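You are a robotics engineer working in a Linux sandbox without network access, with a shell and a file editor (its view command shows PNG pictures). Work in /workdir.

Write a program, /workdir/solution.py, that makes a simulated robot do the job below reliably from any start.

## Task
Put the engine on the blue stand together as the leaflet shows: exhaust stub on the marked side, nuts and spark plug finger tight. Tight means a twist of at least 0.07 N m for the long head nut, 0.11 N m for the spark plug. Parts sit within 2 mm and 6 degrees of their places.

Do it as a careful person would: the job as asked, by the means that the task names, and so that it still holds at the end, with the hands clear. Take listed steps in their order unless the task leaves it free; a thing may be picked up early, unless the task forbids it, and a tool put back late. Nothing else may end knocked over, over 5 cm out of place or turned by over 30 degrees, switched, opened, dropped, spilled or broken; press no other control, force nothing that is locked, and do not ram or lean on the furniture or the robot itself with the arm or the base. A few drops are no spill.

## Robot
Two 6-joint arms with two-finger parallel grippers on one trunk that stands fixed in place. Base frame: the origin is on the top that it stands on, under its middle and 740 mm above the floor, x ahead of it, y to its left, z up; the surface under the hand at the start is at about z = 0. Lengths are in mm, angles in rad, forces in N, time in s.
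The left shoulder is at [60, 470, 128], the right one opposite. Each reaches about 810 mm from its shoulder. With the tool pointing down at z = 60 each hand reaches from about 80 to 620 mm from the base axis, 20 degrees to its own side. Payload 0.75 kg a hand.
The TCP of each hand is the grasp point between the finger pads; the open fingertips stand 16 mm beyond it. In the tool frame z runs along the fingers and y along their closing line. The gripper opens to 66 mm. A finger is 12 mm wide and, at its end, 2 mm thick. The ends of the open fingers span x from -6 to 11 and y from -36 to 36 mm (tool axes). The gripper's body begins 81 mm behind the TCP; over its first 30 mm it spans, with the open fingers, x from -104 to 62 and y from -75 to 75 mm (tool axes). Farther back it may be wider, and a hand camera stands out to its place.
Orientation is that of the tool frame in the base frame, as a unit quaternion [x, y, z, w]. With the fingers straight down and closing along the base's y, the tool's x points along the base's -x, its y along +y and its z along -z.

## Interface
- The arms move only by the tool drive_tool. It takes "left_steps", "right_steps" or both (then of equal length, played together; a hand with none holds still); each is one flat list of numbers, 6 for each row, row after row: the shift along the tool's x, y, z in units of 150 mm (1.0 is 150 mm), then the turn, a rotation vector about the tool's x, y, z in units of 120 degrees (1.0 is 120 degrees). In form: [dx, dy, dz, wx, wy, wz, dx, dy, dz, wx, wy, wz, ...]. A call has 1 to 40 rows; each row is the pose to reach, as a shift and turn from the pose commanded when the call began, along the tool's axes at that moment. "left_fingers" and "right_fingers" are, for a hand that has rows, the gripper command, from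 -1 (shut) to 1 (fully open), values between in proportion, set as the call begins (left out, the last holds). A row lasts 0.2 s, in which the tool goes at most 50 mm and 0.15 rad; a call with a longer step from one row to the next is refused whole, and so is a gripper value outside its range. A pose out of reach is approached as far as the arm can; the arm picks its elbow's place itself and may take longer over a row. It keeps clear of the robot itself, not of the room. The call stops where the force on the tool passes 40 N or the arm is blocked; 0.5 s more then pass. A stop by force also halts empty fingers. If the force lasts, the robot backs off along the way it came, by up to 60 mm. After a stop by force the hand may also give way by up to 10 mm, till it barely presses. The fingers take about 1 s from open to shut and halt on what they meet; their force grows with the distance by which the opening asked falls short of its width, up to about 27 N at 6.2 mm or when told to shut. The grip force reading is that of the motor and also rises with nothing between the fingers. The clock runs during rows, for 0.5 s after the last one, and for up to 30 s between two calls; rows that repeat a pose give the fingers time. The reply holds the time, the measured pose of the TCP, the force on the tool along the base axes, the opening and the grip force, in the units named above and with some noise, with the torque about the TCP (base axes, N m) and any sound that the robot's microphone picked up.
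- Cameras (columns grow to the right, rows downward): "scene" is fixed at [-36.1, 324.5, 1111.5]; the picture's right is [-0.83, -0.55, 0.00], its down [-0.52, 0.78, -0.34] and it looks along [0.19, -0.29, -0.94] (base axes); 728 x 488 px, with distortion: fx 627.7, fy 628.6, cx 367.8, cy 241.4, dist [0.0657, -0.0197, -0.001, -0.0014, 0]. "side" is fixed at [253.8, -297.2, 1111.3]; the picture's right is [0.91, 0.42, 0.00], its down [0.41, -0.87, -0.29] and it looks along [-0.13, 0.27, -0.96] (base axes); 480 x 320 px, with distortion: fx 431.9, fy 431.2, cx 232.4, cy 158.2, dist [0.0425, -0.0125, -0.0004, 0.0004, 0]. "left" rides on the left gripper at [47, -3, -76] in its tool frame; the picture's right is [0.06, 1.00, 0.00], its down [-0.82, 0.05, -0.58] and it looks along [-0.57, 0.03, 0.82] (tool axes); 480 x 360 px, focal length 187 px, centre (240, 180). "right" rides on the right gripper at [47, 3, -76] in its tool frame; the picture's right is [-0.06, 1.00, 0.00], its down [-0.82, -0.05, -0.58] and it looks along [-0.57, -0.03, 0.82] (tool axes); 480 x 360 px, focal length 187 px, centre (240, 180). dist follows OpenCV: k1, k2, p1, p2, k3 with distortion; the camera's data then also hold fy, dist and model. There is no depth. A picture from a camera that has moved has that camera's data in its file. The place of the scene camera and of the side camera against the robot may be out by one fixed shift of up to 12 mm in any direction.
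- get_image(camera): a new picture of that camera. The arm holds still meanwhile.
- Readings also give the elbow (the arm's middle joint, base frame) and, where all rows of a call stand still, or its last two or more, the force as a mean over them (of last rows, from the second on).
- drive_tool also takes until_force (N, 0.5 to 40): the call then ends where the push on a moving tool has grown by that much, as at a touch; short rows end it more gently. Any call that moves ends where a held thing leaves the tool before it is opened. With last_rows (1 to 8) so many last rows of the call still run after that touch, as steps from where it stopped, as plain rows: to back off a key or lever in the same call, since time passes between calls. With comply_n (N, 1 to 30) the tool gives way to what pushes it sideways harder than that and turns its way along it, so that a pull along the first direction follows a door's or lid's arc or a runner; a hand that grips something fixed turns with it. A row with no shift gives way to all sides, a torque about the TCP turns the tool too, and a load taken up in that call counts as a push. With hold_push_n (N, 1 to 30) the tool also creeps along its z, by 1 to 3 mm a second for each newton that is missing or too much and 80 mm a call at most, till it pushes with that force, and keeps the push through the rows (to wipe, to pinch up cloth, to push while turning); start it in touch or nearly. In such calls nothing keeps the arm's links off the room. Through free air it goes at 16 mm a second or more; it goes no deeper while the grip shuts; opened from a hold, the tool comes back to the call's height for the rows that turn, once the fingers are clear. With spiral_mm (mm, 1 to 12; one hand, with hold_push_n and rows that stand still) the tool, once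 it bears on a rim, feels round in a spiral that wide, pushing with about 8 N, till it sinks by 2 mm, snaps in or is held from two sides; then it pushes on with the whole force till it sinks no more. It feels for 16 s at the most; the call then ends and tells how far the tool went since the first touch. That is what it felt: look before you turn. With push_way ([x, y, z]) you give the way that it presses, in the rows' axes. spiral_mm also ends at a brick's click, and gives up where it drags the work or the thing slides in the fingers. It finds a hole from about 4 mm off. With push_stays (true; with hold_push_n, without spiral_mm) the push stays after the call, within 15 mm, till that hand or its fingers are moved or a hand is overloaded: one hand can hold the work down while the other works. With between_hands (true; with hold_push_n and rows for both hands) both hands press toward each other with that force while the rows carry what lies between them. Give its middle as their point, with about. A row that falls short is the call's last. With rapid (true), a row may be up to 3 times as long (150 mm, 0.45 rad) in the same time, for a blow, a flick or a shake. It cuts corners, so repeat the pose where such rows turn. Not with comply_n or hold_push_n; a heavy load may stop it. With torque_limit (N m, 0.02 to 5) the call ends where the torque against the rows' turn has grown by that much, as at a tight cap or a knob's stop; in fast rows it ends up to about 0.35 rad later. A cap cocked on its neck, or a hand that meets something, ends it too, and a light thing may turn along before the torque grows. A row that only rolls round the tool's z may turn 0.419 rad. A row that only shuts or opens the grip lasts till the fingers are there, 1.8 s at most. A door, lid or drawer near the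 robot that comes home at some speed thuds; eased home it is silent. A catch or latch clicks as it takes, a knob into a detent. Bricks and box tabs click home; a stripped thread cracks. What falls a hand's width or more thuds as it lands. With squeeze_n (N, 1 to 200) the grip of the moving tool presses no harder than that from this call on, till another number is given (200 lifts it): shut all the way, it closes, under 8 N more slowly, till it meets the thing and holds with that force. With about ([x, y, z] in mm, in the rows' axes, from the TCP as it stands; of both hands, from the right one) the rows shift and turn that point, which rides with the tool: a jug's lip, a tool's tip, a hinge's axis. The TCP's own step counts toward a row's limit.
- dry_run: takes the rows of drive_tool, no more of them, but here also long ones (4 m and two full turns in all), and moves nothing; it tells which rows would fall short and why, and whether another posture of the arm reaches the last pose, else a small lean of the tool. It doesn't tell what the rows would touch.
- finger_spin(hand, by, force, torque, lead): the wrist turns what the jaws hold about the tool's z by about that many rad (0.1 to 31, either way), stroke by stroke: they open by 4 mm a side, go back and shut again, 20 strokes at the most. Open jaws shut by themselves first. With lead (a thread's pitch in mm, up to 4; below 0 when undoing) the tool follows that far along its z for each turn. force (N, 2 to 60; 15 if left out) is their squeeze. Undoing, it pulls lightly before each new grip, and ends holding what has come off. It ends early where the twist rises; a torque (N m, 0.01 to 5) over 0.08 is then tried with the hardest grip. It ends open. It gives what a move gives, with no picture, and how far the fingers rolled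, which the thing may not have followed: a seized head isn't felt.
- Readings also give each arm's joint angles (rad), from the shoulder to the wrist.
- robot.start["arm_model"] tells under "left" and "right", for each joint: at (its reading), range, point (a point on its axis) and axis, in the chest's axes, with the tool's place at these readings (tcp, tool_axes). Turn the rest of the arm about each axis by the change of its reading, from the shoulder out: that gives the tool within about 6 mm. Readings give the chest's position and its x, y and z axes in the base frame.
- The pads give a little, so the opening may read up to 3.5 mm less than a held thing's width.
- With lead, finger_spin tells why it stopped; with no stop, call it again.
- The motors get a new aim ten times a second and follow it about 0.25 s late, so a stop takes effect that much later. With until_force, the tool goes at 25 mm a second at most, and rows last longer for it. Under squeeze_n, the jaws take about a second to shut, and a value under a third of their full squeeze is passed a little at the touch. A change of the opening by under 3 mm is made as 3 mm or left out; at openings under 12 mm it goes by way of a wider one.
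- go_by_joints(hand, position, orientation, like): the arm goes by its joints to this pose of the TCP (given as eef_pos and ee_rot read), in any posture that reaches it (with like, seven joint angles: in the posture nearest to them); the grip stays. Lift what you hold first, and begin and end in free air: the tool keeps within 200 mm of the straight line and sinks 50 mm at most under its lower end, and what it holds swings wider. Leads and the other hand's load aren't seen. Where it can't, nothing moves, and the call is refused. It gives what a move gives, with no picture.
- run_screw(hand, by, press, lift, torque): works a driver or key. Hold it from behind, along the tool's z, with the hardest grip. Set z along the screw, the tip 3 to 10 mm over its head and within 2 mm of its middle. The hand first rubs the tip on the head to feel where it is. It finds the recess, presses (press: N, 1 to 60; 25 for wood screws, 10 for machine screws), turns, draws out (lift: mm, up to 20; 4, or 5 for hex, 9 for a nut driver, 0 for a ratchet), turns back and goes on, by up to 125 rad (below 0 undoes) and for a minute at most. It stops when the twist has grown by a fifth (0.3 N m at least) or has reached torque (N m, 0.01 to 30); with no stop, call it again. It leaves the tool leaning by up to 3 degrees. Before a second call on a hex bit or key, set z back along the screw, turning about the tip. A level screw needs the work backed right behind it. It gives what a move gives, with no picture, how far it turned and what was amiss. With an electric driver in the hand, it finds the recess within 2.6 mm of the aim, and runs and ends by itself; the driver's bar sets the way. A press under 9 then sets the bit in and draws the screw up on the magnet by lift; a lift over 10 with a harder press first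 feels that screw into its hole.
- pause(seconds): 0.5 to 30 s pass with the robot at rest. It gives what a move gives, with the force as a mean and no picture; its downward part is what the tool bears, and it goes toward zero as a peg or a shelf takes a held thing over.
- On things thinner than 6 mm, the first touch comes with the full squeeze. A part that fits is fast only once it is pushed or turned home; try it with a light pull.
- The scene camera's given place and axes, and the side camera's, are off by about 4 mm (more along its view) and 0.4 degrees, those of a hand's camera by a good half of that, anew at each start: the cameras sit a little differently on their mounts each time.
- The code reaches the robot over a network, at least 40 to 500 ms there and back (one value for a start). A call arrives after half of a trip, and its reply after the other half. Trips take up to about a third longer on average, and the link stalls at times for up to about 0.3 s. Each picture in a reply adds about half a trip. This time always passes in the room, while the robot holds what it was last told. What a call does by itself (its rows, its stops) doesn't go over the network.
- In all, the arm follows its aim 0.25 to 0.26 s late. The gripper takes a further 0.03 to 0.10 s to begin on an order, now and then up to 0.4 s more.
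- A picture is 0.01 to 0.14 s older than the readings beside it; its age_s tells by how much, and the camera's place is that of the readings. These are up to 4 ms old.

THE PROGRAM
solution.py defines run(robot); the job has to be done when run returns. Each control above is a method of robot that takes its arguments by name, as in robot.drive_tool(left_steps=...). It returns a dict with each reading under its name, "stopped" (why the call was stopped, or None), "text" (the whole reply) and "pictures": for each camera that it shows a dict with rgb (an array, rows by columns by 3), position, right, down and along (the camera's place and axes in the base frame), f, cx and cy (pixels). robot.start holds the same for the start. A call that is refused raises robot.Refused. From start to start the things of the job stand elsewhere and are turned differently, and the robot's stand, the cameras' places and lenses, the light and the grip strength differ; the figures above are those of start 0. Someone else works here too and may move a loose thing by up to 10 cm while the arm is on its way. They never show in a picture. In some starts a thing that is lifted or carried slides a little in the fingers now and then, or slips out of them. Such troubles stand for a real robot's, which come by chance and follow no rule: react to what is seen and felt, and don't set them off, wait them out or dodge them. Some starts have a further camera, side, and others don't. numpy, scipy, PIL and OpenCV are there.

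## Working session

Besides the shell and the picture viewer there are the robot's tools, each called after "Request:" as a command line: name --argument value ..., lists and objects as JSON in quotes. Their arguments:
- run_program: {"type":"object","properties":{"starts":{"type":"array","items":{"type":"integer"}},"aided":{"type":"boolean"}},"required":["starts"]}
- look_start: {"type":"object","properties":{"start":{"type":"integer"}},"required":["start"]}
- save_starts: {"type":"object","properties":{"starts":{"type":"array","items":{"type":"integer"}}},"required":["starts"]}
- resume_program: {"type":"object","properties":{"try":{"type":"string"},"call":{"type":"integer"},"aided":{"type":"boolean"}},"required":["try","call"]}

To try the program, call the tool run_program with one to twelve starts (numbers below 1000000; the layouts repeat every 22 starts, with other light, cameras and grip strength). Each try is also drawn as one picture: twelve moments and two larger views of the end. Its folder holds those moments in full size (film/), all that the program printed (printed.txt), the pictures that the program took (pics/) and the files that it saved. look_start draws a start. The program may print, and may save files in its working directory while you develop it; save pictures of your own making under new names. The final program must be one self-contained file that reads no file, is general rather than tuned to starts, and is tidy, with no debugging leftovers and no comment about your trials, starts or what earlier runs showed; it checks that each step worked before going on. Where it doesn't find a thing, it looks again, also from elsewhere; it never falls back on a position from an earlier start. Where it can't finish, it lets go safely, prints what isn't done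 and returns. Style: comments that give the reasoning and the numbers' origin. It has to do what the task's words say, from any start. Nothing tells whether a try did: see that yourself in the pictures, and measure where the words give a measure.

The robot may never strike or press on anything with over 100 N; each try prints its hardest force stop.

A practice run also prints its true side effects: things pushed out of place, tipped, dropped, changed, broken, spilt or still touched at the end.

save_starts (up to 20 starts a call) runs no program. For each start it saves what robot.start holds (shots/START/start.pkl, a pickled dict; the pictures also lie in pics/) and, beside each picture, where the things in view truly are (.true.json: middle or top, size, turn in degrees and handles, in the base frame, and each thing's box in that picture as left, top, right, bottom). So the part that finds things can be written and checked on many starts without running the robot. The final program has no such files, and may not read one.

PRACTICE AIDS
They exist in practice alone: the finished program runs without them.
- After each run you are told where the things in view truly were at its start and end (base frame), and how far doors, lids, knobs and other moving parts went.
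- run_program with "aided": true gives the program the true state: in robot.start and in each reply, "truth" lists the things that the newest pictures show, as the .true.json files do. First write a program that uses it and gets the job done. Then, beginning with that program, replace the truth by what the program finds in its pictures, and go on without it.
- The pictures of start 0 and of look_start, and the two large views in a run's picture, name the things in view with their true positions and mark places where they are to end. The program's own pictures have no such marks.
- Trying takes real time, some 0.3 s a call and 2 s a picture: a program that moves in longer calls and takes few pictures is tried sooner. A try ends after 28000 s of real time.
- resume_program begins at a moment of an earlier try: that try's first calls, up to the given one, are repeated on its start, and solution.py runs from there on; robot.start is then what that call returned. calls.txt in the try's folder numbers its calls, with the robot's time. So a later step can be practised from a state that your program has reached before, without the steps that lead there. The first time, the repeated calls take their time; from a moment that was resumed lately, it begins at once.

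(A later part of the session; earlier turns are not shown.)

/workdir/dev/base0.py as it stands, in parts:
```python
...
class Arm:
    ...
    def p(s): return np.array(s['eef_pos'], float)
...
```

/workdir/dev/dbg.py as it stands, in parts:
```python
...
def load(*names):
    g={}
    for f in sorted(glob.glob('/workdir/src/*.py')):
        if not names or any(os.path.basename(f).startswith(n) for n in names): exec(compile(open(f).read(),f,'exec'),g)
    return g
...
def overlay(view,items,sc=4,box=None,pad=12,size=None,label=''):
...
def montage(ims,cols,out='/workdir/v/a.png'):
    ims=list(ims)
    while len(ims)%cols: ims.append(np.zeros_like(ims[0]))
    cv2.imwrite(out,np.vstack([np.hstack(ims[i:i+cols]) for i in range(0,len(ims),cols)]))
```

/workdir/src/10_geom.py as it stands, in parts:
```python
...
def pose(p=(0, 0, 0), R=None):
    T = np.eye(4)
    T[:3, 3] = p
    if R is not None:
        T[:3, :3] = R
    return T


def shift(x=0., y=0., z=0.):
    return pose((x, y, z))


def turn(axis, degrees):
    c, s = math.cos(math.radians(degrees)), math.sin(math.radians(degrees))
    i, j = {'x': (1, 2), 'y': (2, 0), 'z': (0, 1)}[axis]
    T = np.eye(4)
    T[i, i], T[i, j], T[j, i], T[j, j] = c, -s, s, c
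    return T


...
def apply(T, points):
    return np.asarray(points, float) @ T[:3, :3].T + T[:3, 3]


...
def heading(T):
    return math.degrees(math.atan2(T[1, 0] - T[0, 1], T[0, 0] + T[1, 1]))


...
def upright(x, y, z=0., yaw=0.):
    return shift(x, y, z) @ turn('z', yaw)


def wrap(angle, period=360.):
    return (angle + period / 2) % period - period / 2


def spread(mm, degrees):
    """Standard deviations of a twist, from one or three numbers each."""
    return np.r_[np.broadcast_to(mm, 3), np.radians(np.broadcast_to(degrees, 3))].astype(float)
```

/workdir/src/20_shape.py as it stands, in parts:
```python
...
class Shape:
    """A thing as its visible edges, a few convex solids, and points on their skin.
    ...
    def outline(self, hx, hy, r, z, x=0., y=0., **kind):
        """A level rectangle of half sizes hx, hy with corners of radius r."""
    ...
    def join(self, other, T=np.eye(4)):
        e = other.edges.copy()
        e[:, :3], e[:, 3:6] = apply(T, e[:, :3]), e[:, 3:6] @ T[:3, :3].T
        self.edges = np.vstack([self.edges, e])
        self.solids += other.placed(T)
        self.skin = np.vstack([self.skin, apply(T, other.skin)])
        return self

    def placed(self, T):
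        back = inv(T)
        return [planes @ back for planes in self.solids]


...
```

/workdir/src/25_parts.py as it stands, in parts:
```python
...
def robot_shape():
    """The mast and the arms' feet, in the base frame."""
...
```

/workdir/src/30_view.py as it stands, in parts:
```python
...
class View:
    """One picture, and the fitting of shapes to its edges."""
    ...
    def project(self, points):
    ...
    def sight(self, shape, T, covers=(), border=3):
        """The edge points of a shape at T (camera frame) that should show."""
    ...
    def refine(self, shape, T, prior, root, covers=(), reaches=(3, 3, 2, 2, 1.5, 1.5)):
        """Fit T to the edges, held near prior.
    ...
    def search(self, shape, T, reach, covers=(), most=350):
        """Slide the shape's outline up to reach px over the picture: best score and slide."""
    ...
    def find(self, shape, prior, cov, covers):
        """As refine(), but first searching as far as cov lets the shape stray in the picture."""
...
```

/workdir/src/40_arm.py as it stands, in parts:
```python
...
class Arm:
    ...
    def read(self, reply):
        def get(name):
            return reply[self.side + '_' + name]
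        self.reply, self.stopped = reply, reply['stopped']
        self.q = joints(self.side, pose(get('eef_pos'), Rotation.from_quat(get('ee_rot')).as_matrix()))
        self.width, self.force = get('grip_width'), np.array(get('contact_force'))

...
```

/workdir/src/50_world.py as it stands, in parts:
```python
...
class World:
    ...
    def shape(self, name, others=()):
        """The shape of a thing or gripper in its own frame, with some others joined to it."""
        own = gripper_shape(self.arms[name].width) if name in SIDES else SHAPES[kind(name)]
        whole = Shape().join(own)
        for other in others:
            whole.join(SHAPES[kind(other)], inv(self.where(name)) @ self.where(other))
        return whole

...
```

```bash
cd /workdir; cat >> src/30_view.py <<'E'

    def on_level(self, place, uv, z):
        """Where the ray through a pixel meets the level z, for the camera at place."""
        ray = place[:3, :3] @ np.r_[(uv - self.centre) / self.focal, 1]
        return place[:3, 3] + ray * (z - place[2, 3]) / min(ray[2], -1e-3)

    def sweep(self, place, shape, z, yaws, area, covers):
        """The likeliest poses, best first, of a shape that stands on the level z within area (x, y ranges)."""
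        back, middle = inv(place), shape.edges[:, :3].mean(0)
        sparse = Shape().join(shape)
        sparse.edges = shape.edges[::1 + len(shape.edges) // 260]
        radius = np.linalg.norm(shape.edges[:, :2] - middle[:2], axis=1).mean()

        def slid(T, reach, covers=()):
            score, by = self.search(sparse, back @ T, reach, covers)
            uv = self.project(apply(back @ T, [middle]))[0]
            return score, pose(self.on_level(place, uv + by, z + middle[2]) - self.on_level(place, uv, z + middle[2])) @ T

        tries = []
        for uv in itertools.product(*(range(0, n + 30, 60) for n in self.size)):
            spot = self.on_level(place, np.array(uv), z + middle[2])
            if all(lo - 50 < v < hi + 50 for v, (lo, hi) in zip(spot, area)):
                # Neighbouring turns differ by about 4 px at the outline.
                step = np.clip(math.degrees(4 * apply(back, spot)[2] / self.focal[0] / radius), 3, 15)
                for yaw in np.arange(*yaws, step):
                    tries.append((*slid(upright(*spot[:2], z, yaw) @ shift(*-middle[:2]), 32), step))
        found = []
        for _, T, step in sorted(tries, key=lambda t: -t[0])[:14]:
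            turns = [T @ shift(*middle) @ turn('z', step * k / 4) @ shift(*-middle) for k in range(-2, 3)]
            T = back @ max((slid(t, 6) for t in turns), key=lambda t: t[0])[1]
            # The whole shape counts, so that a scrap of it in view can't pass for a find.
            T, share, _ = self.refine(shape, T, T, np.diag(1 / spread((10, 10, 3), (.3, .3, 5))), covers)
            seen = len(self.sight(shape, T, covers)[0]) / max(1, len(self.sight(shape, T, border=-10000)[0]))
            found.append((share * min(1., .3 + seen), place @ T))
        return sorted(found, key=lambda f: -f[0])
E
cat > dev/s2.py <<'E'
from dbg import *
globals().update(load('1','2','3'))
import json,time
def comp(base,lst):
    s=Shape(); s.join(SHAPES[base],np.eye(4))
    for n,T in lst: s.join(SHAPES[n],T)
    return s
B=comp('board',ON_BOARD); G=comp('rest',ON_REST)
AREA=((-50,450),(-480,480))
for i in range(int(sys.argv[1]),22,2):
    s=pickle.load(open(f'/workdir/shots/{i}/start.pkl','rb')); T={}
    for f in glob.glob(f'/workdir/shots/{i}/pics/*.true.json'):
        for t in json.load(open(f))['things']: T[t['name']]=t
    for cam in('scene','side'):
        if cam not in s['pictures']: continue
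        v=View(s['pictures'][cam]); t0=time.time(); line=f'{i} {cam[:2]}'; cov=robot_shape().placed(inv(v.place))
        sh,W=v.sweep(v.place,SHAPES['crankcase'],DECK,(-45,45),((100,300),(-150,150)),cov)[0]
        line+=' eng %.2f %4.0f %4.0f %4.0f'%(sh,W[0,3],W[1,3],heading(W))
        for n,S,yaws,ref,off,area in(('cyl',SHAPES['cylinder'],(-180,0),'cylinder',(0,-5,0),AREA),('head',SHAPES['head'],(-180,0),'cylinder head',(0,0,0),AREA),
            ('gask',G,(-180,0),'base gasket',(-52,0,0),AREA),('board',B,(-180,180),'spark plug',(60,-55,0),AREA),('leaf',SHAPES['leaflet'],(-125,-55),'engine leaflet',(0,0,0),((300,550),(-300,400)))):
            r=v.sweep(v.place,S,0,yaws,area,cov); sh,W=r[0]; p=apply(W,off); t=T.get(ref,dict(centre=[0,0],yaw=0))
            second=max([a for a,b in r if gap(b,W)[0]>30],default=0)
            line+=' | %s %.2f/%.2f %4.0f %4.0f %3.0f'%(n,sh,second,p[0]-t['centre'][0],p[1]-t['centre'][1],wrap(heading(W)-t['yaw'],180))
        print(line,'%.0fs'%(time.time()-t0),flush=True)
E
cd dev; export OMP_NUM_THREADS=1 OPENBLAS_NUM_THREADS=1; (python3 s2.py 0 > /tmp/s0.txt & python3 s2.py 1 > /tmp/s1.txt; wait); sort -n /tmp/s0.txt /tmp/s1.txt
```

```text
0 sc eng 0.67  192   18   -0 | cyl 0.86/0.43   -8   -2   0 | head 0.83/0.30   -8   -1   0 | gask 0.86/0.40   -9   -2  -0 | board 0.66/0.40   -8   -3  -0 | leaf 0.71/0.58   -5   -2   0 24s
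0 si eng 0.71  193   17    0 | cyl 0.88/0.49   -8   -2   0 | head 0.73/0.31   -8   -4   0 | gask 0.80/0.39   -8   -2  -0 | board 0.66/0.33   -7   -2  -0 | leaf 0.65/0.55   -7   -7   0 11s
1 sc eng 0.74  207   39    0 | cyl 0.44/0.39 -170   50 -33 | head 0.76/0.35   11   25  -1 | gask 0.76/0.45    5   21  -0 | board 0.70/0.44    4   19   0 | leaf 0.42/0.39  153  -25 -22 20s
1 si eng 0.58  201   20    6 | cyl 0.87/0.00    0    5  -0 | head 0.76/0.24    1    6  -0 | gask 0.40/0.40  125  -48  33 | board 0.59/0.41    1   -0   0 | leaf 0.65/0.61   22   64   0 8s
2 sc eng 0.62  193    9   -1 | cyl 0.81/0.42   -6  -11  -1 | head 0.73/0.29   -5  -10  -1 | gask 0.83/0.38   -7   -9  -1 | board 0.52/0.23  -10  -13   0 | leaf 0.69/0.55   -2  -11  -0 27s
2 si eng 0.77  192   20   -0 | cyl 0.93/0.54   -9    1  -0 | head 0.74/0.42   -9    1  -0 | gask 0.87/0.44   -9    1  -0 | board 0.72/0.40   -9    0   0 | leaf 0.73/0.67   -9   -2   0 11s
3 sc eng 0.68  192   14   -0 | cyl 0.85/0.52   -8   -4   0 | head 0.75/0.33   -8   -4   0 | gask 0.83/0.43   -9   -5  -0 | board 0.64/0.44   -9   -8  -0 | leaf 0.68/0.43   -3   -2   0 18s
3 si eng 0.69  188   25   -0 | cyl 0.44/0.44  147 -207 -87 | head 0.27/0.23  -73 -237 -85 | gask 0.44/0.32   -7    1   0 | board 0.38/0.25    4  154   1 | leaf 0.42/0.36  -38   63  17 5s
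4 sc eng 0.66  195   29   -0 | cyl 0.93/0.45   -5    8   0 | head 0.71/0.28   -6    9   0 | gask 0.79/0.47   -5    9   0 | board 0.64/0.40   -5    8  -0 | leaf 0.75/0.60   -5    8  -0 11s
4 si eng 0.62  197   31   -0 | cyl 0.91/0.29   -3    9  -0 | head 0.78/0.20   -3    9   0 | gask 0.43/0.43   -3    8   1 | board 0.63/0.34   -1   10  -1 | leaf 0.68/0.61   23  106  -0 9s
5 sc eng 0.73  196   29   -0 | cyl 0.92/0.54   -4   10   1 | head 0.79/0.34   -4   11   0 | gask 0.88/0.44   -5   10  -0 | board 0.37/0.28   -4    8   1 | leaf 0.75/0.56   -0   10  -0 23s
5 si eng 0.58  209   22   -0 | cyl 0.66/0.38    8    5  -3 | head 0.35/0.20  141 -572 -30 | gask 0.58/0.40    7    6  -0 | board 0.49/0.36    8   -0   0 | leaf 0.43/0.28 -111   22  25 8s
6 sc eng 0.65  192   25   -0 | cyl 0.84/0.50   -7    7  -1 | head 0.70/0.33   -6    8   0 | gask 0.84/0.50   -8    7   0 | board 0.26/0.25   -9    4   0 | leaf 0.71/0.54  479  255 -80 28s
6 si eng 0.54  187   34    0 | cyl 0.80/0.37  -11   10   0 | head 0.36/0.24 -213  -76 -76 | gask 0.70/0.49  -12   11   0 | board 0.45/0.29   -7    5   0 | leaf 0.44/0.24  729 -355 -89 8s
7 sc eng 0.64  199   10   -0 | cyl 0.87/0.45    1  -11  -0 | head 0.79/0.35    2  -10   0 | gask 0.85/0.41    1  -10  -1 | board 0.49/0.25   -2  -10  -1 | leaf 0.68/0.57    5  -11  -0 22s
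7 si eng 0.65  198   10   -1 | cyl 0.90/0.48   -2  -10   0 | head 0.80/0.00   -1   -9   0 | gask 0.79/0.39   -2  -11  -0 | board 0.37/0.33  137  128  -0 | leaf 0.63/0.56   -9  110  -0 9s
8 sc eng 0.70  192   14    0 | cyl 0.85/0.52   -9   -7  -0 | head 0.77/0.37  -10   -6   0 | gask 0.84/0.50  -10   -7   1 | board 0.68/0.43   -6   -5  -0 | leaf 0.77/0.61   -8   -4   1 14s
8 si eng 0.62  191   16    0 | cyl 0.64/0.41   -6   -9  -1 | head 0.40/0.28 -171  -96 -54 | gask 0.73/0.46   -5  -10  -0 | board 0.57/0.42   -7   -7  -0 | leaf 0.51/0.33  262 -652   2 8s
9 sc eng 0.66  191   18   -0 | cyl 0.79/0.43   -7   -3  -1 | head 0.75/0.32   -8   -2  -0 | gask 0.83/0.39   -8   -2  -0 | board 0.56/0.39   -9   -2   0 | leaf 0.64/0.54   -6   -3  -0 18s
10 sc eng 0.67  195   26   -0 | cyl 0.74/0.46   -5    6   1 | head 0.68/0.35   -5    6   0 | gask 0.82/0.52   -5    6   1 | board 0.63/0.42   -4    6  -0 | leaf 0.69/0.60   -3    8  -0 22s
10 si eng 0.56  197   26   -0 | cyl 0.41/0.35 -284  144 -85 | head 0.32/0.21 -188  -37  82 | gask 0.50/0.38   -2    3   1 | board 0.51/0.31    1   -0   0 | leaf 0.57/0.46    2   10  -0 4s
12 sc eng 0.65  198   35    0 | cyl 0.80/0.47   -3   13  -0 | head 0.72/0.32   -4   13   0 | gask 0.80/0.51   -1   12   1 | board 0.45/0.34   -1   15  -0 | leaf 0.63/0.55  476  231 -88 30s
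12 si eng 0.57  187   39    0 | cyl 0.41/0.39 -304  135  60 | head 0.30/0.26   82 -552  78 | gask 0.71/0.50   -6   11   0 | board 0.52/0.33   -9   15  -0 | leaf 0.36/0.23  476  228 -88 9s
14 sc eng 0.75  199  -23    0 | cyl 0.82/0.50   -2    7   1 | head 0.82/0.30   -2    8   0 | gask 0.87/0.48   -4    7   1 | board 0.51/0.30    0    5   1 | leaf 0.70/0.58  506  155 -85 30s
14 si eng 0.75  193  -26   -0 | cyl 0.87/0.56   -7    4   0 | head 0.74/0.00   -7    3  -0 | gask 0.78/0.44   -8    4   0 | board 0.70/0.39   -8    4   0 | leaf 0.77/0.66  497  148 -85 14s
16 sc eng 0.32   46  127    4 | cyl 0.74/0.49    8    2  -0 | head 0.68/0.33    8    1  -1 | gask 0.82/0.42    8    3  -0 | board 0.65/0.49    6    3  -0 | leaf 0.70/0.61  474  142  88 25s
16 si eng 0.34   88  322    2 | cyl 0.52/0.34   -2   22   4 | head 0.31/0.28 -114 -406  45 | gask 0.56/0.54  184 -131  16 | board 0.37/0.36  121  361  -9 | leaf 0.47/0.42  461  175  88 4s
18 sc eng 0.72  202  -79    0 | cyl 0.85/0.50    1   -0  -0 | head 0.78/0.35   -0   -1   1 | gask 0.84/0.42    1   -1   1 | board 0.57/0.41    2    1   1 | leaf 0.65/0.59  460  187  90 22s
18 si eng 0.41  210  -61   -9 | cyl 0.81/0.41    3    2  -1 | head 0.42/0.25  -87 -162 -40 | gask 0.74/0.51    1   -2   1 | board 0.32/0.32    8   34   7 | leaf 0.50/0.47  462  189  89 10s
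20 sc eng 0.67  207   18    0 | cyl 0.80/0.45    7   -3   1 | head 0.72/0.32    6   -4   1 | gask 0.79/0.43    7   -3   0 | board 0.65/0.30    8   -3  -0 | leaf 0.71/0.58    7   -5   0 16s
20 si eng 0.57  219   10    1 | cyl 0.47/0.40 -171   92 -62 | head 0.30/0.24  120 -622 -73 | gask 0.56/0.48   17   -8   0 | board 0.48/0.37   16   -9  -1 | leaf 0.50/0.46   28    1   0 7sTraceback (most recent call last):
  File "/workdir/dev/s2.py", line 17, in <module>
    sh,W=v.sweep(v.place,SHAPES['crankcase'],DECK,(-45,45),((100,300),(-150,150)),cov)[0]
         ~~~~~~~~~~~~~~~~~~~~~~~~~~~~~~~~~~~~~~~~~~~~~~~~~~~~~~~~~~~~~~~~~~~~~~~~~~~~~^^^
IndexError: list index out of range
```

```bash
cd /workdir/dev; cat > s3.py <<'E'
exec(open('s2.py').read().split('for i in range')[0])
ims=[]
for i,S,z,yaws,area in((6,B,0,(-180,180),AREA),(5,B,0,(-180,180),AREA),(16,SHAPES['crankcase'],DECK,(-45,45),((100,300),(-150,150)))):
    s=pickle.load(open(f'/workdir/shots/{i}/start.pkl','rb')); v=View(s['pictures']['scene']); cov=robot_shape().placed(inv(v.place))
    r=v.sweep(v.place,S,z,yaws,area,cov)
    for a,W in r: print(i,'%.2f'%a,W[:3,3].round(),round(heading(W),1),len(v.sight(S,inv(v.place)@W,cov)[0]),len(v.sight(S,inv(v.place)@W,border=-10000)[0]))
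    W=r[0][1] if i!=16 else upright(208,-77,119)
    ims.append(overlay(v,[(S,inv(v.place)@W,cov)],size=600))
montage(ims,3)
E
python3 s3.py
```

```text
6 0.26 [ 227. -210.    0.] -118.8 202 1380
6 0.25 [ 228. -211.    0.] -118.6 189 1380
6 0.25 [ 54. 246.  -2.] 83.9 1299 1299
6 0.24 [ 13. 248.   0.] -94.7 1336 1336
6 0.23 [ 227. -210.    0.] 61.3 205 1371
6 0.21 [ 235. -240.   -0.] -28.7 263 1356
6 0.11 [ 257. -201.    0.] 151.0 11 1374
6 0.11 [ 257. -201.    0.] 151.0 11 1374
6 0.11 [ 227. -207.    0.] -121.5 177 1382
6 0.08 [ 253. -166.    0.] 59.8 12 1373
6 0.05 [ 252. -166.    0.] -119.3 13 1381
6 0.01 [ 216. -171.    0.] -28.0 29 1361
6 0.01 [ 214. -177.    0.] 151.0 34 1376
6 0.00 [ 261. -193.   -0.] -28.8 1 1359
5 0.37 [ 168. -171.    0.] -97.4 347 1357
5 0.37 [ 168. -171.    0.] -97.4 347 1357
5 0.28 [ 88. 236.   0.] 77.5 1328 1328
5 0.28 [ 88. 236.   0.] 77.5 1328 1328
5 0.27 [ 186. -196.   -1.] -7.6 301 1398
5 0.24 [ 159. -170.   -0.] 82.7 413 1362
5 0.24 [ 159. -170.   -0.] 82.7 413 1362
5 0.21 [178. 250.  -1.] -153.3 1367 1367
5 0.16 [ 162. -221.    0.] -97.1 637 1355
5 0.16 [ 162. -221.    0.] -97.0 637 1355
5 0.15 [183. -71.  -0.] -98.3 585 1375
5 0.13 [ 192. -152.    0.] 172.8 211 1386
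5 0.12 [171. -72.  -0.] 80.2 568 1372
5 0.05 [  91. -140.   -0.] 172.5 699 1376
16 0.32 [ 46. 127. 119.] 4.2 811 816
16 0.31 [ 46. 127. 119.] 3.3 818 818
16 0.30 [206. -78. 119.] -0.1 55 879
16 0.30 [206. -78. 119.] -0.0 55 879
16 0.27 [208. -79. 119.] -2.1 36 875
16 0.27 [173. 125. 118.] -42.9 846 856
16 0.26 [ 44. 129. 119.] 17.2 822 833
16 0.26 [173. 125. 119.] 46.9 889 889
16 0.25 [172. 121. 120.] 29.7 883 883
16 0.25 [172. 121. 120.] 29.7 883 883
16 0.17 [241. -75. 119.] -2.5 56 864
16 0.06 [205. -78. 119.] -19.2 50 863
16 0.06 [207. -77. 119.] 11.6 72 881
16 0.02 [207. -75. 119.] 20.1 74 848
```

View /workdir/v/a.png

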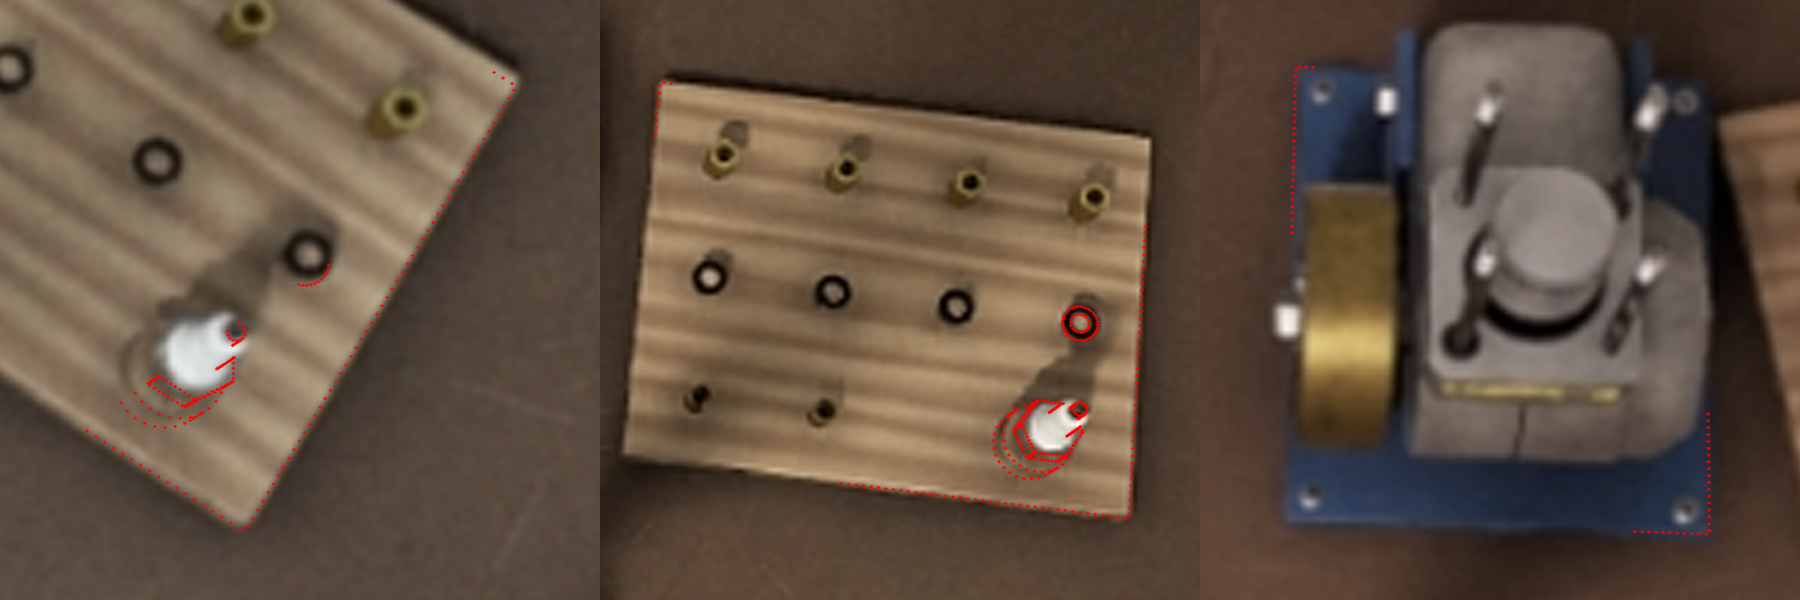

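```bash
cd /workdir; ls; wc -l src/*.py dev/*.py
```

```text
dev
pics
runs
shots
solution.py
src
start0
v
   75 src/10_geom.py
  110 src/20_shape.py
  205 src/25_parts.py
  204 src/30_view.py
  108 src/40_arm.py
  194 src/50_world.py
   46 dev/base0.py
   13 dev/cam.py
   24 dev/dbg.py
   25 dev/e1.py
   10 dev/e2.py
   37 dev/e3.py
   29 dev/e4.py
   32 dev/f1.py
   61 dev/f2.py
   52 dev/kin.py
   18 dev/m1.py
   36 dev/m2.py
   37 dev/m3.py
   12 dev/m4.py
   40 dev/m5.py
   22 dev/m6.py
   18 dev/m7.py
   57 dev/measure.py
   14 dev/mont.py
   29 dev/q1.py
   38 dev/s1.py
   24 dev/s2.py
    9 dev/s3.py
   26 dev/t1.py
   14 dev/t2.py
 1619 total
```

```bash
cd /workdir; cat src/10_geom.py src/20_shape.py src/25_parts.py
```

```text
import functools
import itertools
import math
import numpy as np
import cv2
from scipy.spatial import ConvexHull
from scipy.spatial.transform import Rotation

# ------------------------------------------------------------------ poses
# A pose is a 4 x 4 matrix; lengths are in mm, angles in degrees unless a
# name or a comment says rad.


def pose(p=(0, 0, 0), R=None):
    T = np.eye(4)
    T[:3, 3] = p
    if R is not None:
        T[:3, :3] = R
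    return T


def shift(x=0., y=0., z=0.):
    return pose((x, y, z))


def turn(axis, degrees):
    c, s = math.cos(math.radians(degrees)), math.sin(math.radians(degrees))
    i, j = {'x': (1, 2), 'y': (2, 0), 'z': (0, 1)}[axis]
    T = np.eye(4)
    T[i, i], T[i, j], T[j, i], T[j, j] = c, -s, s, c
    return T


def inv(T):
    return pose(-T[:3, :3].T @ T[:3, 3], T[:3, :3].T)


def apply(T, points):
    return np.asarray(points, float) @ T[:3, :3].T + T[:3, 3]


def twist(v):
    """The pose of a shift v[:3] and a rotation vector v[3:] (rad)."""
    return pose(v[:3], cv2.Rodrigues(np.array(v[3:], float))[0])


def untwist(T):
    return np.r_[T[:3, 3], Rotation.from_matrix(T[:3, :3]).as_rotvec()]


def gap(A, B):
    """Distance and angle between two poses."""
    v = untwist(inv(A) @ B)
    return np.linalg.norm(v[:3]), math.degrees(np.linalg.norm(v[3:]))


def heading(T):
    return math.degrees(math.atan2(T[1, 0] - T[0, 1], T[0, 0] + T[1, 1]))


def lean(T):
    return math.degrees(math.acos(min(1., T[2, 2])))


def upright(x, y, z=0., yaw=0.):
    return shift(x, y, z) @ turn('z', yaw)


def wrap(angle, period=360.):
    return (angle + period / 2) % period - period / 2


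def spread(mm, degrees):
    """Standard deviations of a twist, from one or three numbers each."""
    return np.r_[np.broadcast_to(mm, 3), np.radians(np.broadcast_to(degrees, 3))].astype(float)


# ------------------------------------------------------------------ shapes

class Shape:
    """A thing as its visible edges, a few convex solids, and points on their skin.

    An edge point has a place, a direction and a sign: +1 where the picture is
    brighter to the left of the direction (seen from above), -1 where darker,
    0 where that depends on the light. The side of an upright rod is given by
    the rod's axis and a signed radius, since it moves with the viewpoint.
    """

    def __init__(self, pitch=2.5):
        self.pitch = pitch
        self.edges = np.zeros((0, 9))
        self.solids = []
        self.skin = np.zeros((0, 3))

    def _add(self, P, D, radius=0., sign=0, weight=1.):
        D = np.broadcast_to(D, P.shape)
        rest = np.tile([radius, sign, weight], (len(P), 1))
        self.edges = np.vstack([self.edges, np.c_[P, D / np.linalg.norm(D, axis=1)[:, None], rest]])

    def _steps(self, length, least=2):
        n = max(least, int(round(length / self.pitch)))
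        return (np.arange(n) + .5) / n

    def line(self, a, b, **kind):
        a, b = np.array(a, float), np.array(b, float)
        self._add(a + np.outer(self._steps(np.linalg.norm(b - a)), b - a), b - a, **kind)

    def circle(self, x, y, z, r, start=0, end=360, **kind):
        span = math.radians(end - start)
        a = math.radians(start) + span * self._steps(span * r, int(span * 2.6))
        self._add(np.c_[x + r * np.cos(a), y + r * np.sin(a), z + 0 * a],
                  np.c_[-np.sin(a), np.cos(a), 0 * a], **kind)

    def outline(self, hx, hy, r, z, x=0., y=0., **kind):
        """A level rectangle of half sizes hx, hy with corners of radius r."""
        for k, (sx, sy) in enumerate(((1, 1), (-1, 1), (-1, -1), (1, -1))):
            if r > 0:
                self.circle(x + sx * (hx - r), y + sy * (hy - r), z, r, 90 * k, 90 * k + 90, **kind)
        for s in (1, -1):
            self.line((x + s * hx, y - s * (hy - r), z), (x + s * hx, y + s * (hy - r), z), **kind)
            self.line((x + s * (hx - r), y + s * hy, z), (x - s * (hx - r), y + s * hy, z), **kind)

    def rod(self, x, y, r, z0, z1, solid=True, **kind):
        for s in (1, -1):
            self.line((x, y, z0), (x, y, z1), radius=s * r, **kind)
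        if solid:
            self.block(r, r, r, z0, z1, x, y)

    def block(self, hx, hy, r, z0, z1, x=0., y=0., place=np.eye(4)):
        """A solid with the plan of outline(), as planes n.p + d <= 0."""
        a = np.radians(np.arange(0, 360, 22.5 if r else 90))
        nx, ny = np.cos(a), np.sin(a)
        reach = abs(nx) * (hx - r) + abs(ny) * (hy - r) + r * .985 + nx * x + ny * y
        planes = np.vstack([np.c_[nx, ny, 0 * a, -reach], [0, 0, 1, -z1], [0, 0, -1, z0]])
        self.solids.append(planes @ inv(place))
        corners = [(x + sx * (hx - r) + r * c, y + sy * (hy - r) + r * s)
                   for sx, sy in ((1, 1), (-1, 1), (-1, -1), (1, -1)) for c, s in ((sx, 0), (0, sy))]
        posts = [np.linspace((*c, z0), (*c, z1), 2 + int((z1 - z0) / 15)) for c in set(corners)]
        self.skin = np.vstack([self.skin, apply(place, np.vstack(posts))])

    def hull(self, corners):
        """A convex solid from its corners."""
        corners = np.array(corners, float)
        hull = ConvexHull(corners)
        self.solids.append(np.unique(hull.equations.round(4), axis=0))
        seams = {tuple(sorted(face[[k, k - 1]])) for face in hull.simplices for k in range(3)}
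        points = [np.linspace(corners[i], corners[j], 2 + int(math.dist(corners[i], corners[j]) / 15)) for i, j in seams]
        self.skin = np.vstack([self.skin, np.unique(np.vstack(points).round(1), axis=0)])

    def join(self, other, T=np.eye(4)):
        e = other.edges.copy()
        e[:, :3], e[:, 3:6] = apply(T, e[:, :3]), e[:, 3:6] @ T[:3, :3].T
        self.edges = np.vstack([self.edges, e])
        self.solids += other.placed(T)
        self.skin = np.vstack([self.skin, apply(T, other.skin)])
        return self

    def placed(self, T):
        back = inv(T)
        return [planes @ back for planes in self.solids]


def hidden(points, solids, margin=.3):
    """Which points (camera frame) lie behind one of the solids, each shrunk by margin."""
    out = np.zeros(len(points), bool)
    for planes in solids:
        rate, at_eye = points @ planes[:, :3].T, planes[:, 3] + margin
        cross = -at_eye / np.where(abs(rate) < 1e-9, 1e-9, rate)
        enter = np.where(rate <= -1e-9, cross, 0).max(1)
        leave = np.where(rate > -1e-9, cross, 1).min(1)
        out |= enter < np.minimum(leave, 1)
    return out


def stacked(solids):
    """Solids as one array, filled up with copies of their first planes."""
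    most = max(map(len, solids))
    return np.array([np.vstack([p, np.repeat(p[:1], most - len(p), 0)]) for p in solids], np.float32)


def distance(points, solids):
    """From the nearest point to the nearest of the stacked solids; never overrated, below 0 inside."""
    if not len(points) or not len(solids):
        return math.inf
    return float((solids @ np.c_[points, np.ones(len(points))].T.astype(np.float32)).max(1).min())


# ------------------------------------------------------------------ the parts
# All sizes were measured by fitting these outlines to close pictures of the parts.
# Every loose part has its origin in the middle of its underside.

STUDS = [(24, 24), (-24, 24), (-24, -24), (24, -24)]
DOWEL_STUDS = [(-24, 24), (24, -24)]      # the two with a counterbore (leaflet, step 2)
DECK = 119.                               # height of the crankcase's deck above the bench
STUD_TOP = 102.8                          # above the deck, like all heights on the engine
CYLINDER_HEIGHT, HEAD_HEIGHT = 78., 22.
SPIGOT = 11.                              # the cylinder's collar below its flange sinks into the crankcase
STUB = shift(0, 0, 25) @ turn('x', 90)    # the exhaust stub's axis (z) in the cylinder


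def crankcase_shape():
    """Origin in the middle of the deck; x points away from the marked side, y to the flywheel."""
    s = Shape(2.5)
    s.outline(36, 34, 8.2, 0)
    s.block(36, 34, 8.2, -40, 0)
    s.circle(0, 0, 0, 23.5, sign=-1)
    for x, y in STUDS:
        s.rod(x, y, 3.2, 1, 84.2)
        s.rod(x, y, 3.45, 84.2, STUD_TOP - 2, weight=2)
        s.circle(x, y, 84.2, 3.45)
        s.circle(x, y, STUD_TOP, 2.2)
        s.block(2.2, 2.2, 2.2, 84, STUD_TOP, x, y)
    for x, y in DOWEL_STUDS:
        s.circle(x, y, 0, 6.55, sign=-1)
    s.rod(0, 0, 20, 14.8, 50.5)
    s.circle(0, 0, 52.7, 18)
    s.circle(0, 0, 14.8, 20)
    s.block(18, 18, 18, 15, 52.7)
    s.outline(85, 75, 0, 5 - DECK, x=25, weight=.4)
    s.block(50, 50, 50, -36, 52, place=shift(0, 0, -60) @ turn('x', 90))
    s.block(45, 45, 45, -70, -40, place=shift(0, 0, -60) @ turn('x', 90))
    s.block(45, 44, 8, -DECK, -35, x=58)
    return s


def gasket_shape(bore, hole):
    s = Shape(2)
    s.outline(32, 32, 7.7, .5)
    s.circle(0, 0, .5, bore)
    for x, y in STUDS:
        s.circle(x, y, .5, hole)
    return s


def cylinder_shape():
    s = Shape(2)
    top = CYLINDER_HEIGHT
    s.outline(35, 46, 14.5, top)
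    s.circle(0, 0, top, 20, sign=-1)
    for x, y in STUDS:
        s.circle(x, y, top, 4.35, sign=-1, weight=2)
    # The fins repeat every 7 mm and would match at the wrong level, so only the flange is drawn below.
    s.block(35, 46, 14.5, 33, top)
    s.outline(33, 33, 8, SPIGOT, weight=.5)
    s.block(33, 33, 8, SPIGOT, SPIGOT + 6)
    s.block(28, 28, 8, SPIGOT, 33)
    s.block(23, 23, 23, 0, SPIGOT)
    s.block(9.5, 9.5, 9.5, 28, 56, place=STUB)
    return s


def head_shape():
    s = Shape(2)
    top = HEAD_HEIGHT
    for x, y, hole, boss in [(0, 0, 6.95, 12.6)] + [(x, y, 3.95, 8.55) for x, y in STUDS]:
        s.circle(x, y, top, hole, sign=-1, weight=2)
        s.circle(x, y, top, boss, sign=1, weight=2)
        s.block(boss, boss, boss, 8, top, x, y)
    for k in range(-4, 5):
        half = 35.4 if abs(k) == 4 else 44.8
        s.outline(1.03, half, 0, top - .7, x=8.3 * k, sign=1, weight=.4)
        s.block(1.03, half, 0, 8, top - .7, x=8.3 * k)
    s.outline(35, 46, 14.4, 8.25, weight=.5)
    s.block(35, 46, 14.4, 0, 8.25)
    return s


def add_hexagon(s, flats, z0, z1):
    """A hexagonal prism with two of its flats facing x."""
    a = np.radians(30 + 60 * np.arange(7))
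    corners = np.c_[np.cos(a), np.sin(a)] * flats / math.sqrt(3)
    for p, q in zip(corners[:-1], corners[1:]):
        s.line((*p, z1), (*q, z1))
        s.line((*p, z0), (*q, z0))
        s.line((*p, z0), (*p, z1))
    s.hull([(*p, z) for p in corners[:6] for z in (z0, z1)])


def nut_shape():
    s = Shape(1.2)
    add_hexagon(s, 11, 0, 19.5)
    s.circle(0, 0, 19.5, 3.4, sign=-1, weight=2)
    return s


def dowel_shape():
    s = Shape(1.2)
    s.rod(0, 0, 4.7, 0, 15)
    s.circle(0, 0, 0, 4.7)
    s.circle(0, 0, 15, 4.7)
    s.circle(0, 0, 15, 3.5, sign=-1)
    return s


def washer_shape():
    s = Shape(1.2)
    s.circle(0, 0, 2, 7.05)
    s.circle(0, 0, 2, 3.7)
    s.block(7, 7, 7, .3, 2)
    return s


def plug_shape():
    s = Shape(1.5)
    add_hexagon(s, 20.8, 20.5, 32.8)
    s.rod(0, 0, 5.6, 41, 60)
    s.rod(0, 0, 2.5, 63, 72.5)
    s.circle(0, 0, 72.5, 2.5)
    return s


def board_shape():
    """The bare parts board with its washer posts and the plug's socket."""
    s = Shape(3)
    s.outline(102, 80, 0, 12, sign=1)
    s.block(102, 80, 0, 0, 12)
    for x in (-75, -25, 25, 75):
        s.rod(x, -5, 5.5, 12, 21)
    s.rod(60, -55, 13.9, 12, 28.4)
    s.circle(60, -55, 12, 13.9)
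    s.circle(60, -55, 28.4, 13.9)
    return s


def rest_shape():
    s = Shape(4)
    s.outline(100, 42, 0, 12, sign=1, weight=.7)
    s.block(100, 42, 0, 0, 12)
    return s


def leaflet_shape():
    """A tent of card that faces its own -y."""
    s = Shape(8)
    face = [(-210, -96.5, 0), (210, -96.5, 0), (210, 0, 265), (-210, 0, 265)]
    for k, weight in enumerate((2, 1, .3, 1)):
        s.line(face[k], face[(k + 1) % 4], sign=1, weight=weight)
    s.hull(face + [(-210, 96.5, 0), (210, 96.5, 0)])
    return s


@functools.lru_cache(maxsize=None)
def gripper_shape(width):
    """In the tool frame. The fingers' edges were fitted to the hand cameras' pictures at many widths."""
    s = Shape(2.5)
    for side in (1, -1):
        def at(points):
            return [(x, side * (y + width / 2), z) for x, y, z in points]
        s.line(*at([(8.9, -.1, 16.1), (.3, -.1, 16)]), sign=-side)
        s.line(*at([(-1.5, 0, 14.4), (-22.6, 5.9, -43.6)]), sign=-side)
        s.line(*at([(8.7, 2.3, 16), (16.2, 18.2, -21)]), sign=side)
        waist = [(-14.4, 3.7, -21), (15.5, 3.7, -21), (16, 17.8, -21), (-14.4, 17.8, -21)]
        s.hull(at([(9.2, 0, 15.8), (-.9, 0, 15.8), (8.4, 1.9, 15.8), (-.9, 1.9, 15.8)] + waist))
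        s.hull(at(waist + [(x, y, z) for x, z in ((27, -45), (-24, -50), (22, -81), (-22, -81)) for y in (6.5, 24)]))
    s.block(24, 75, 0, -112, -81)                     # rail
    s.block(32, 32, 0, -230, -112)                    # motor and wrist
    s.hull([(x, y, z) for x, z in ((-24, -115), (-24, -150), (-105, -100), (-105, -125), (-75, -150)) for y in (-23, 23)])  # bracket
    return s


def camera_shape():
    """The hand camera's housing; apart from the gripper, since it mustn't hide its own view."""
    s = Shape()
    s.hull([(x, y, z) for x, z in ((40, -76), (62, -72), (62, -105), (24, -105), (24, -90)) for y in (-14, 14)])
    return s


@functools.lru_cache(maxsize=None)
def robot_shape():
    """The mast and the arms' feet, in the base frame."""
    s = Shape()
    s.block(48, 48, 48, 0, 60)
    s.block(24, 24, 24, 60, 900)
    for y in (470, -470):
        s.block(105, 105, 70, 0, 25, 60, y)
        s.block(55, 55, 40, 25, 175, 60, y)
    return s


SHAPES = {'crankcase': crankcase_shape(), 'board': board_shape(), 'rest': rest_shape(), 'leaflet': leaflet_shape(),
          'dowel': dowel_shape(), 'base gasket': gasket_shape(24.1, 5.45), 'cylinder': cylinder_shape(),
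          'head gasket': gasket_shape(20.5, 4.2), 'head': head_shape(), 'washer': washer_shape(),
          'nut': nut_shape(), 'plug': plug_shape()}

# Where the small parts wait on the board and the gaskets on their rest.
ON_BOARD = ([('dowel', upright(x, -55, 12)) for x in (-75, -25)]
            + [('washer', upright(x, -5, 21.2)) for x in (-75, -25, 25, 75)]
            + [('nut', upright(x, 45, 12)) for x in (-75, -25, 25, 75)]
            + [('plug', upright(60, -55, 16, 90))])
ON_REST = [('base gasket', upright(-52, 0, 21)), ('head gasket', upright(52, 0, 21))]
```

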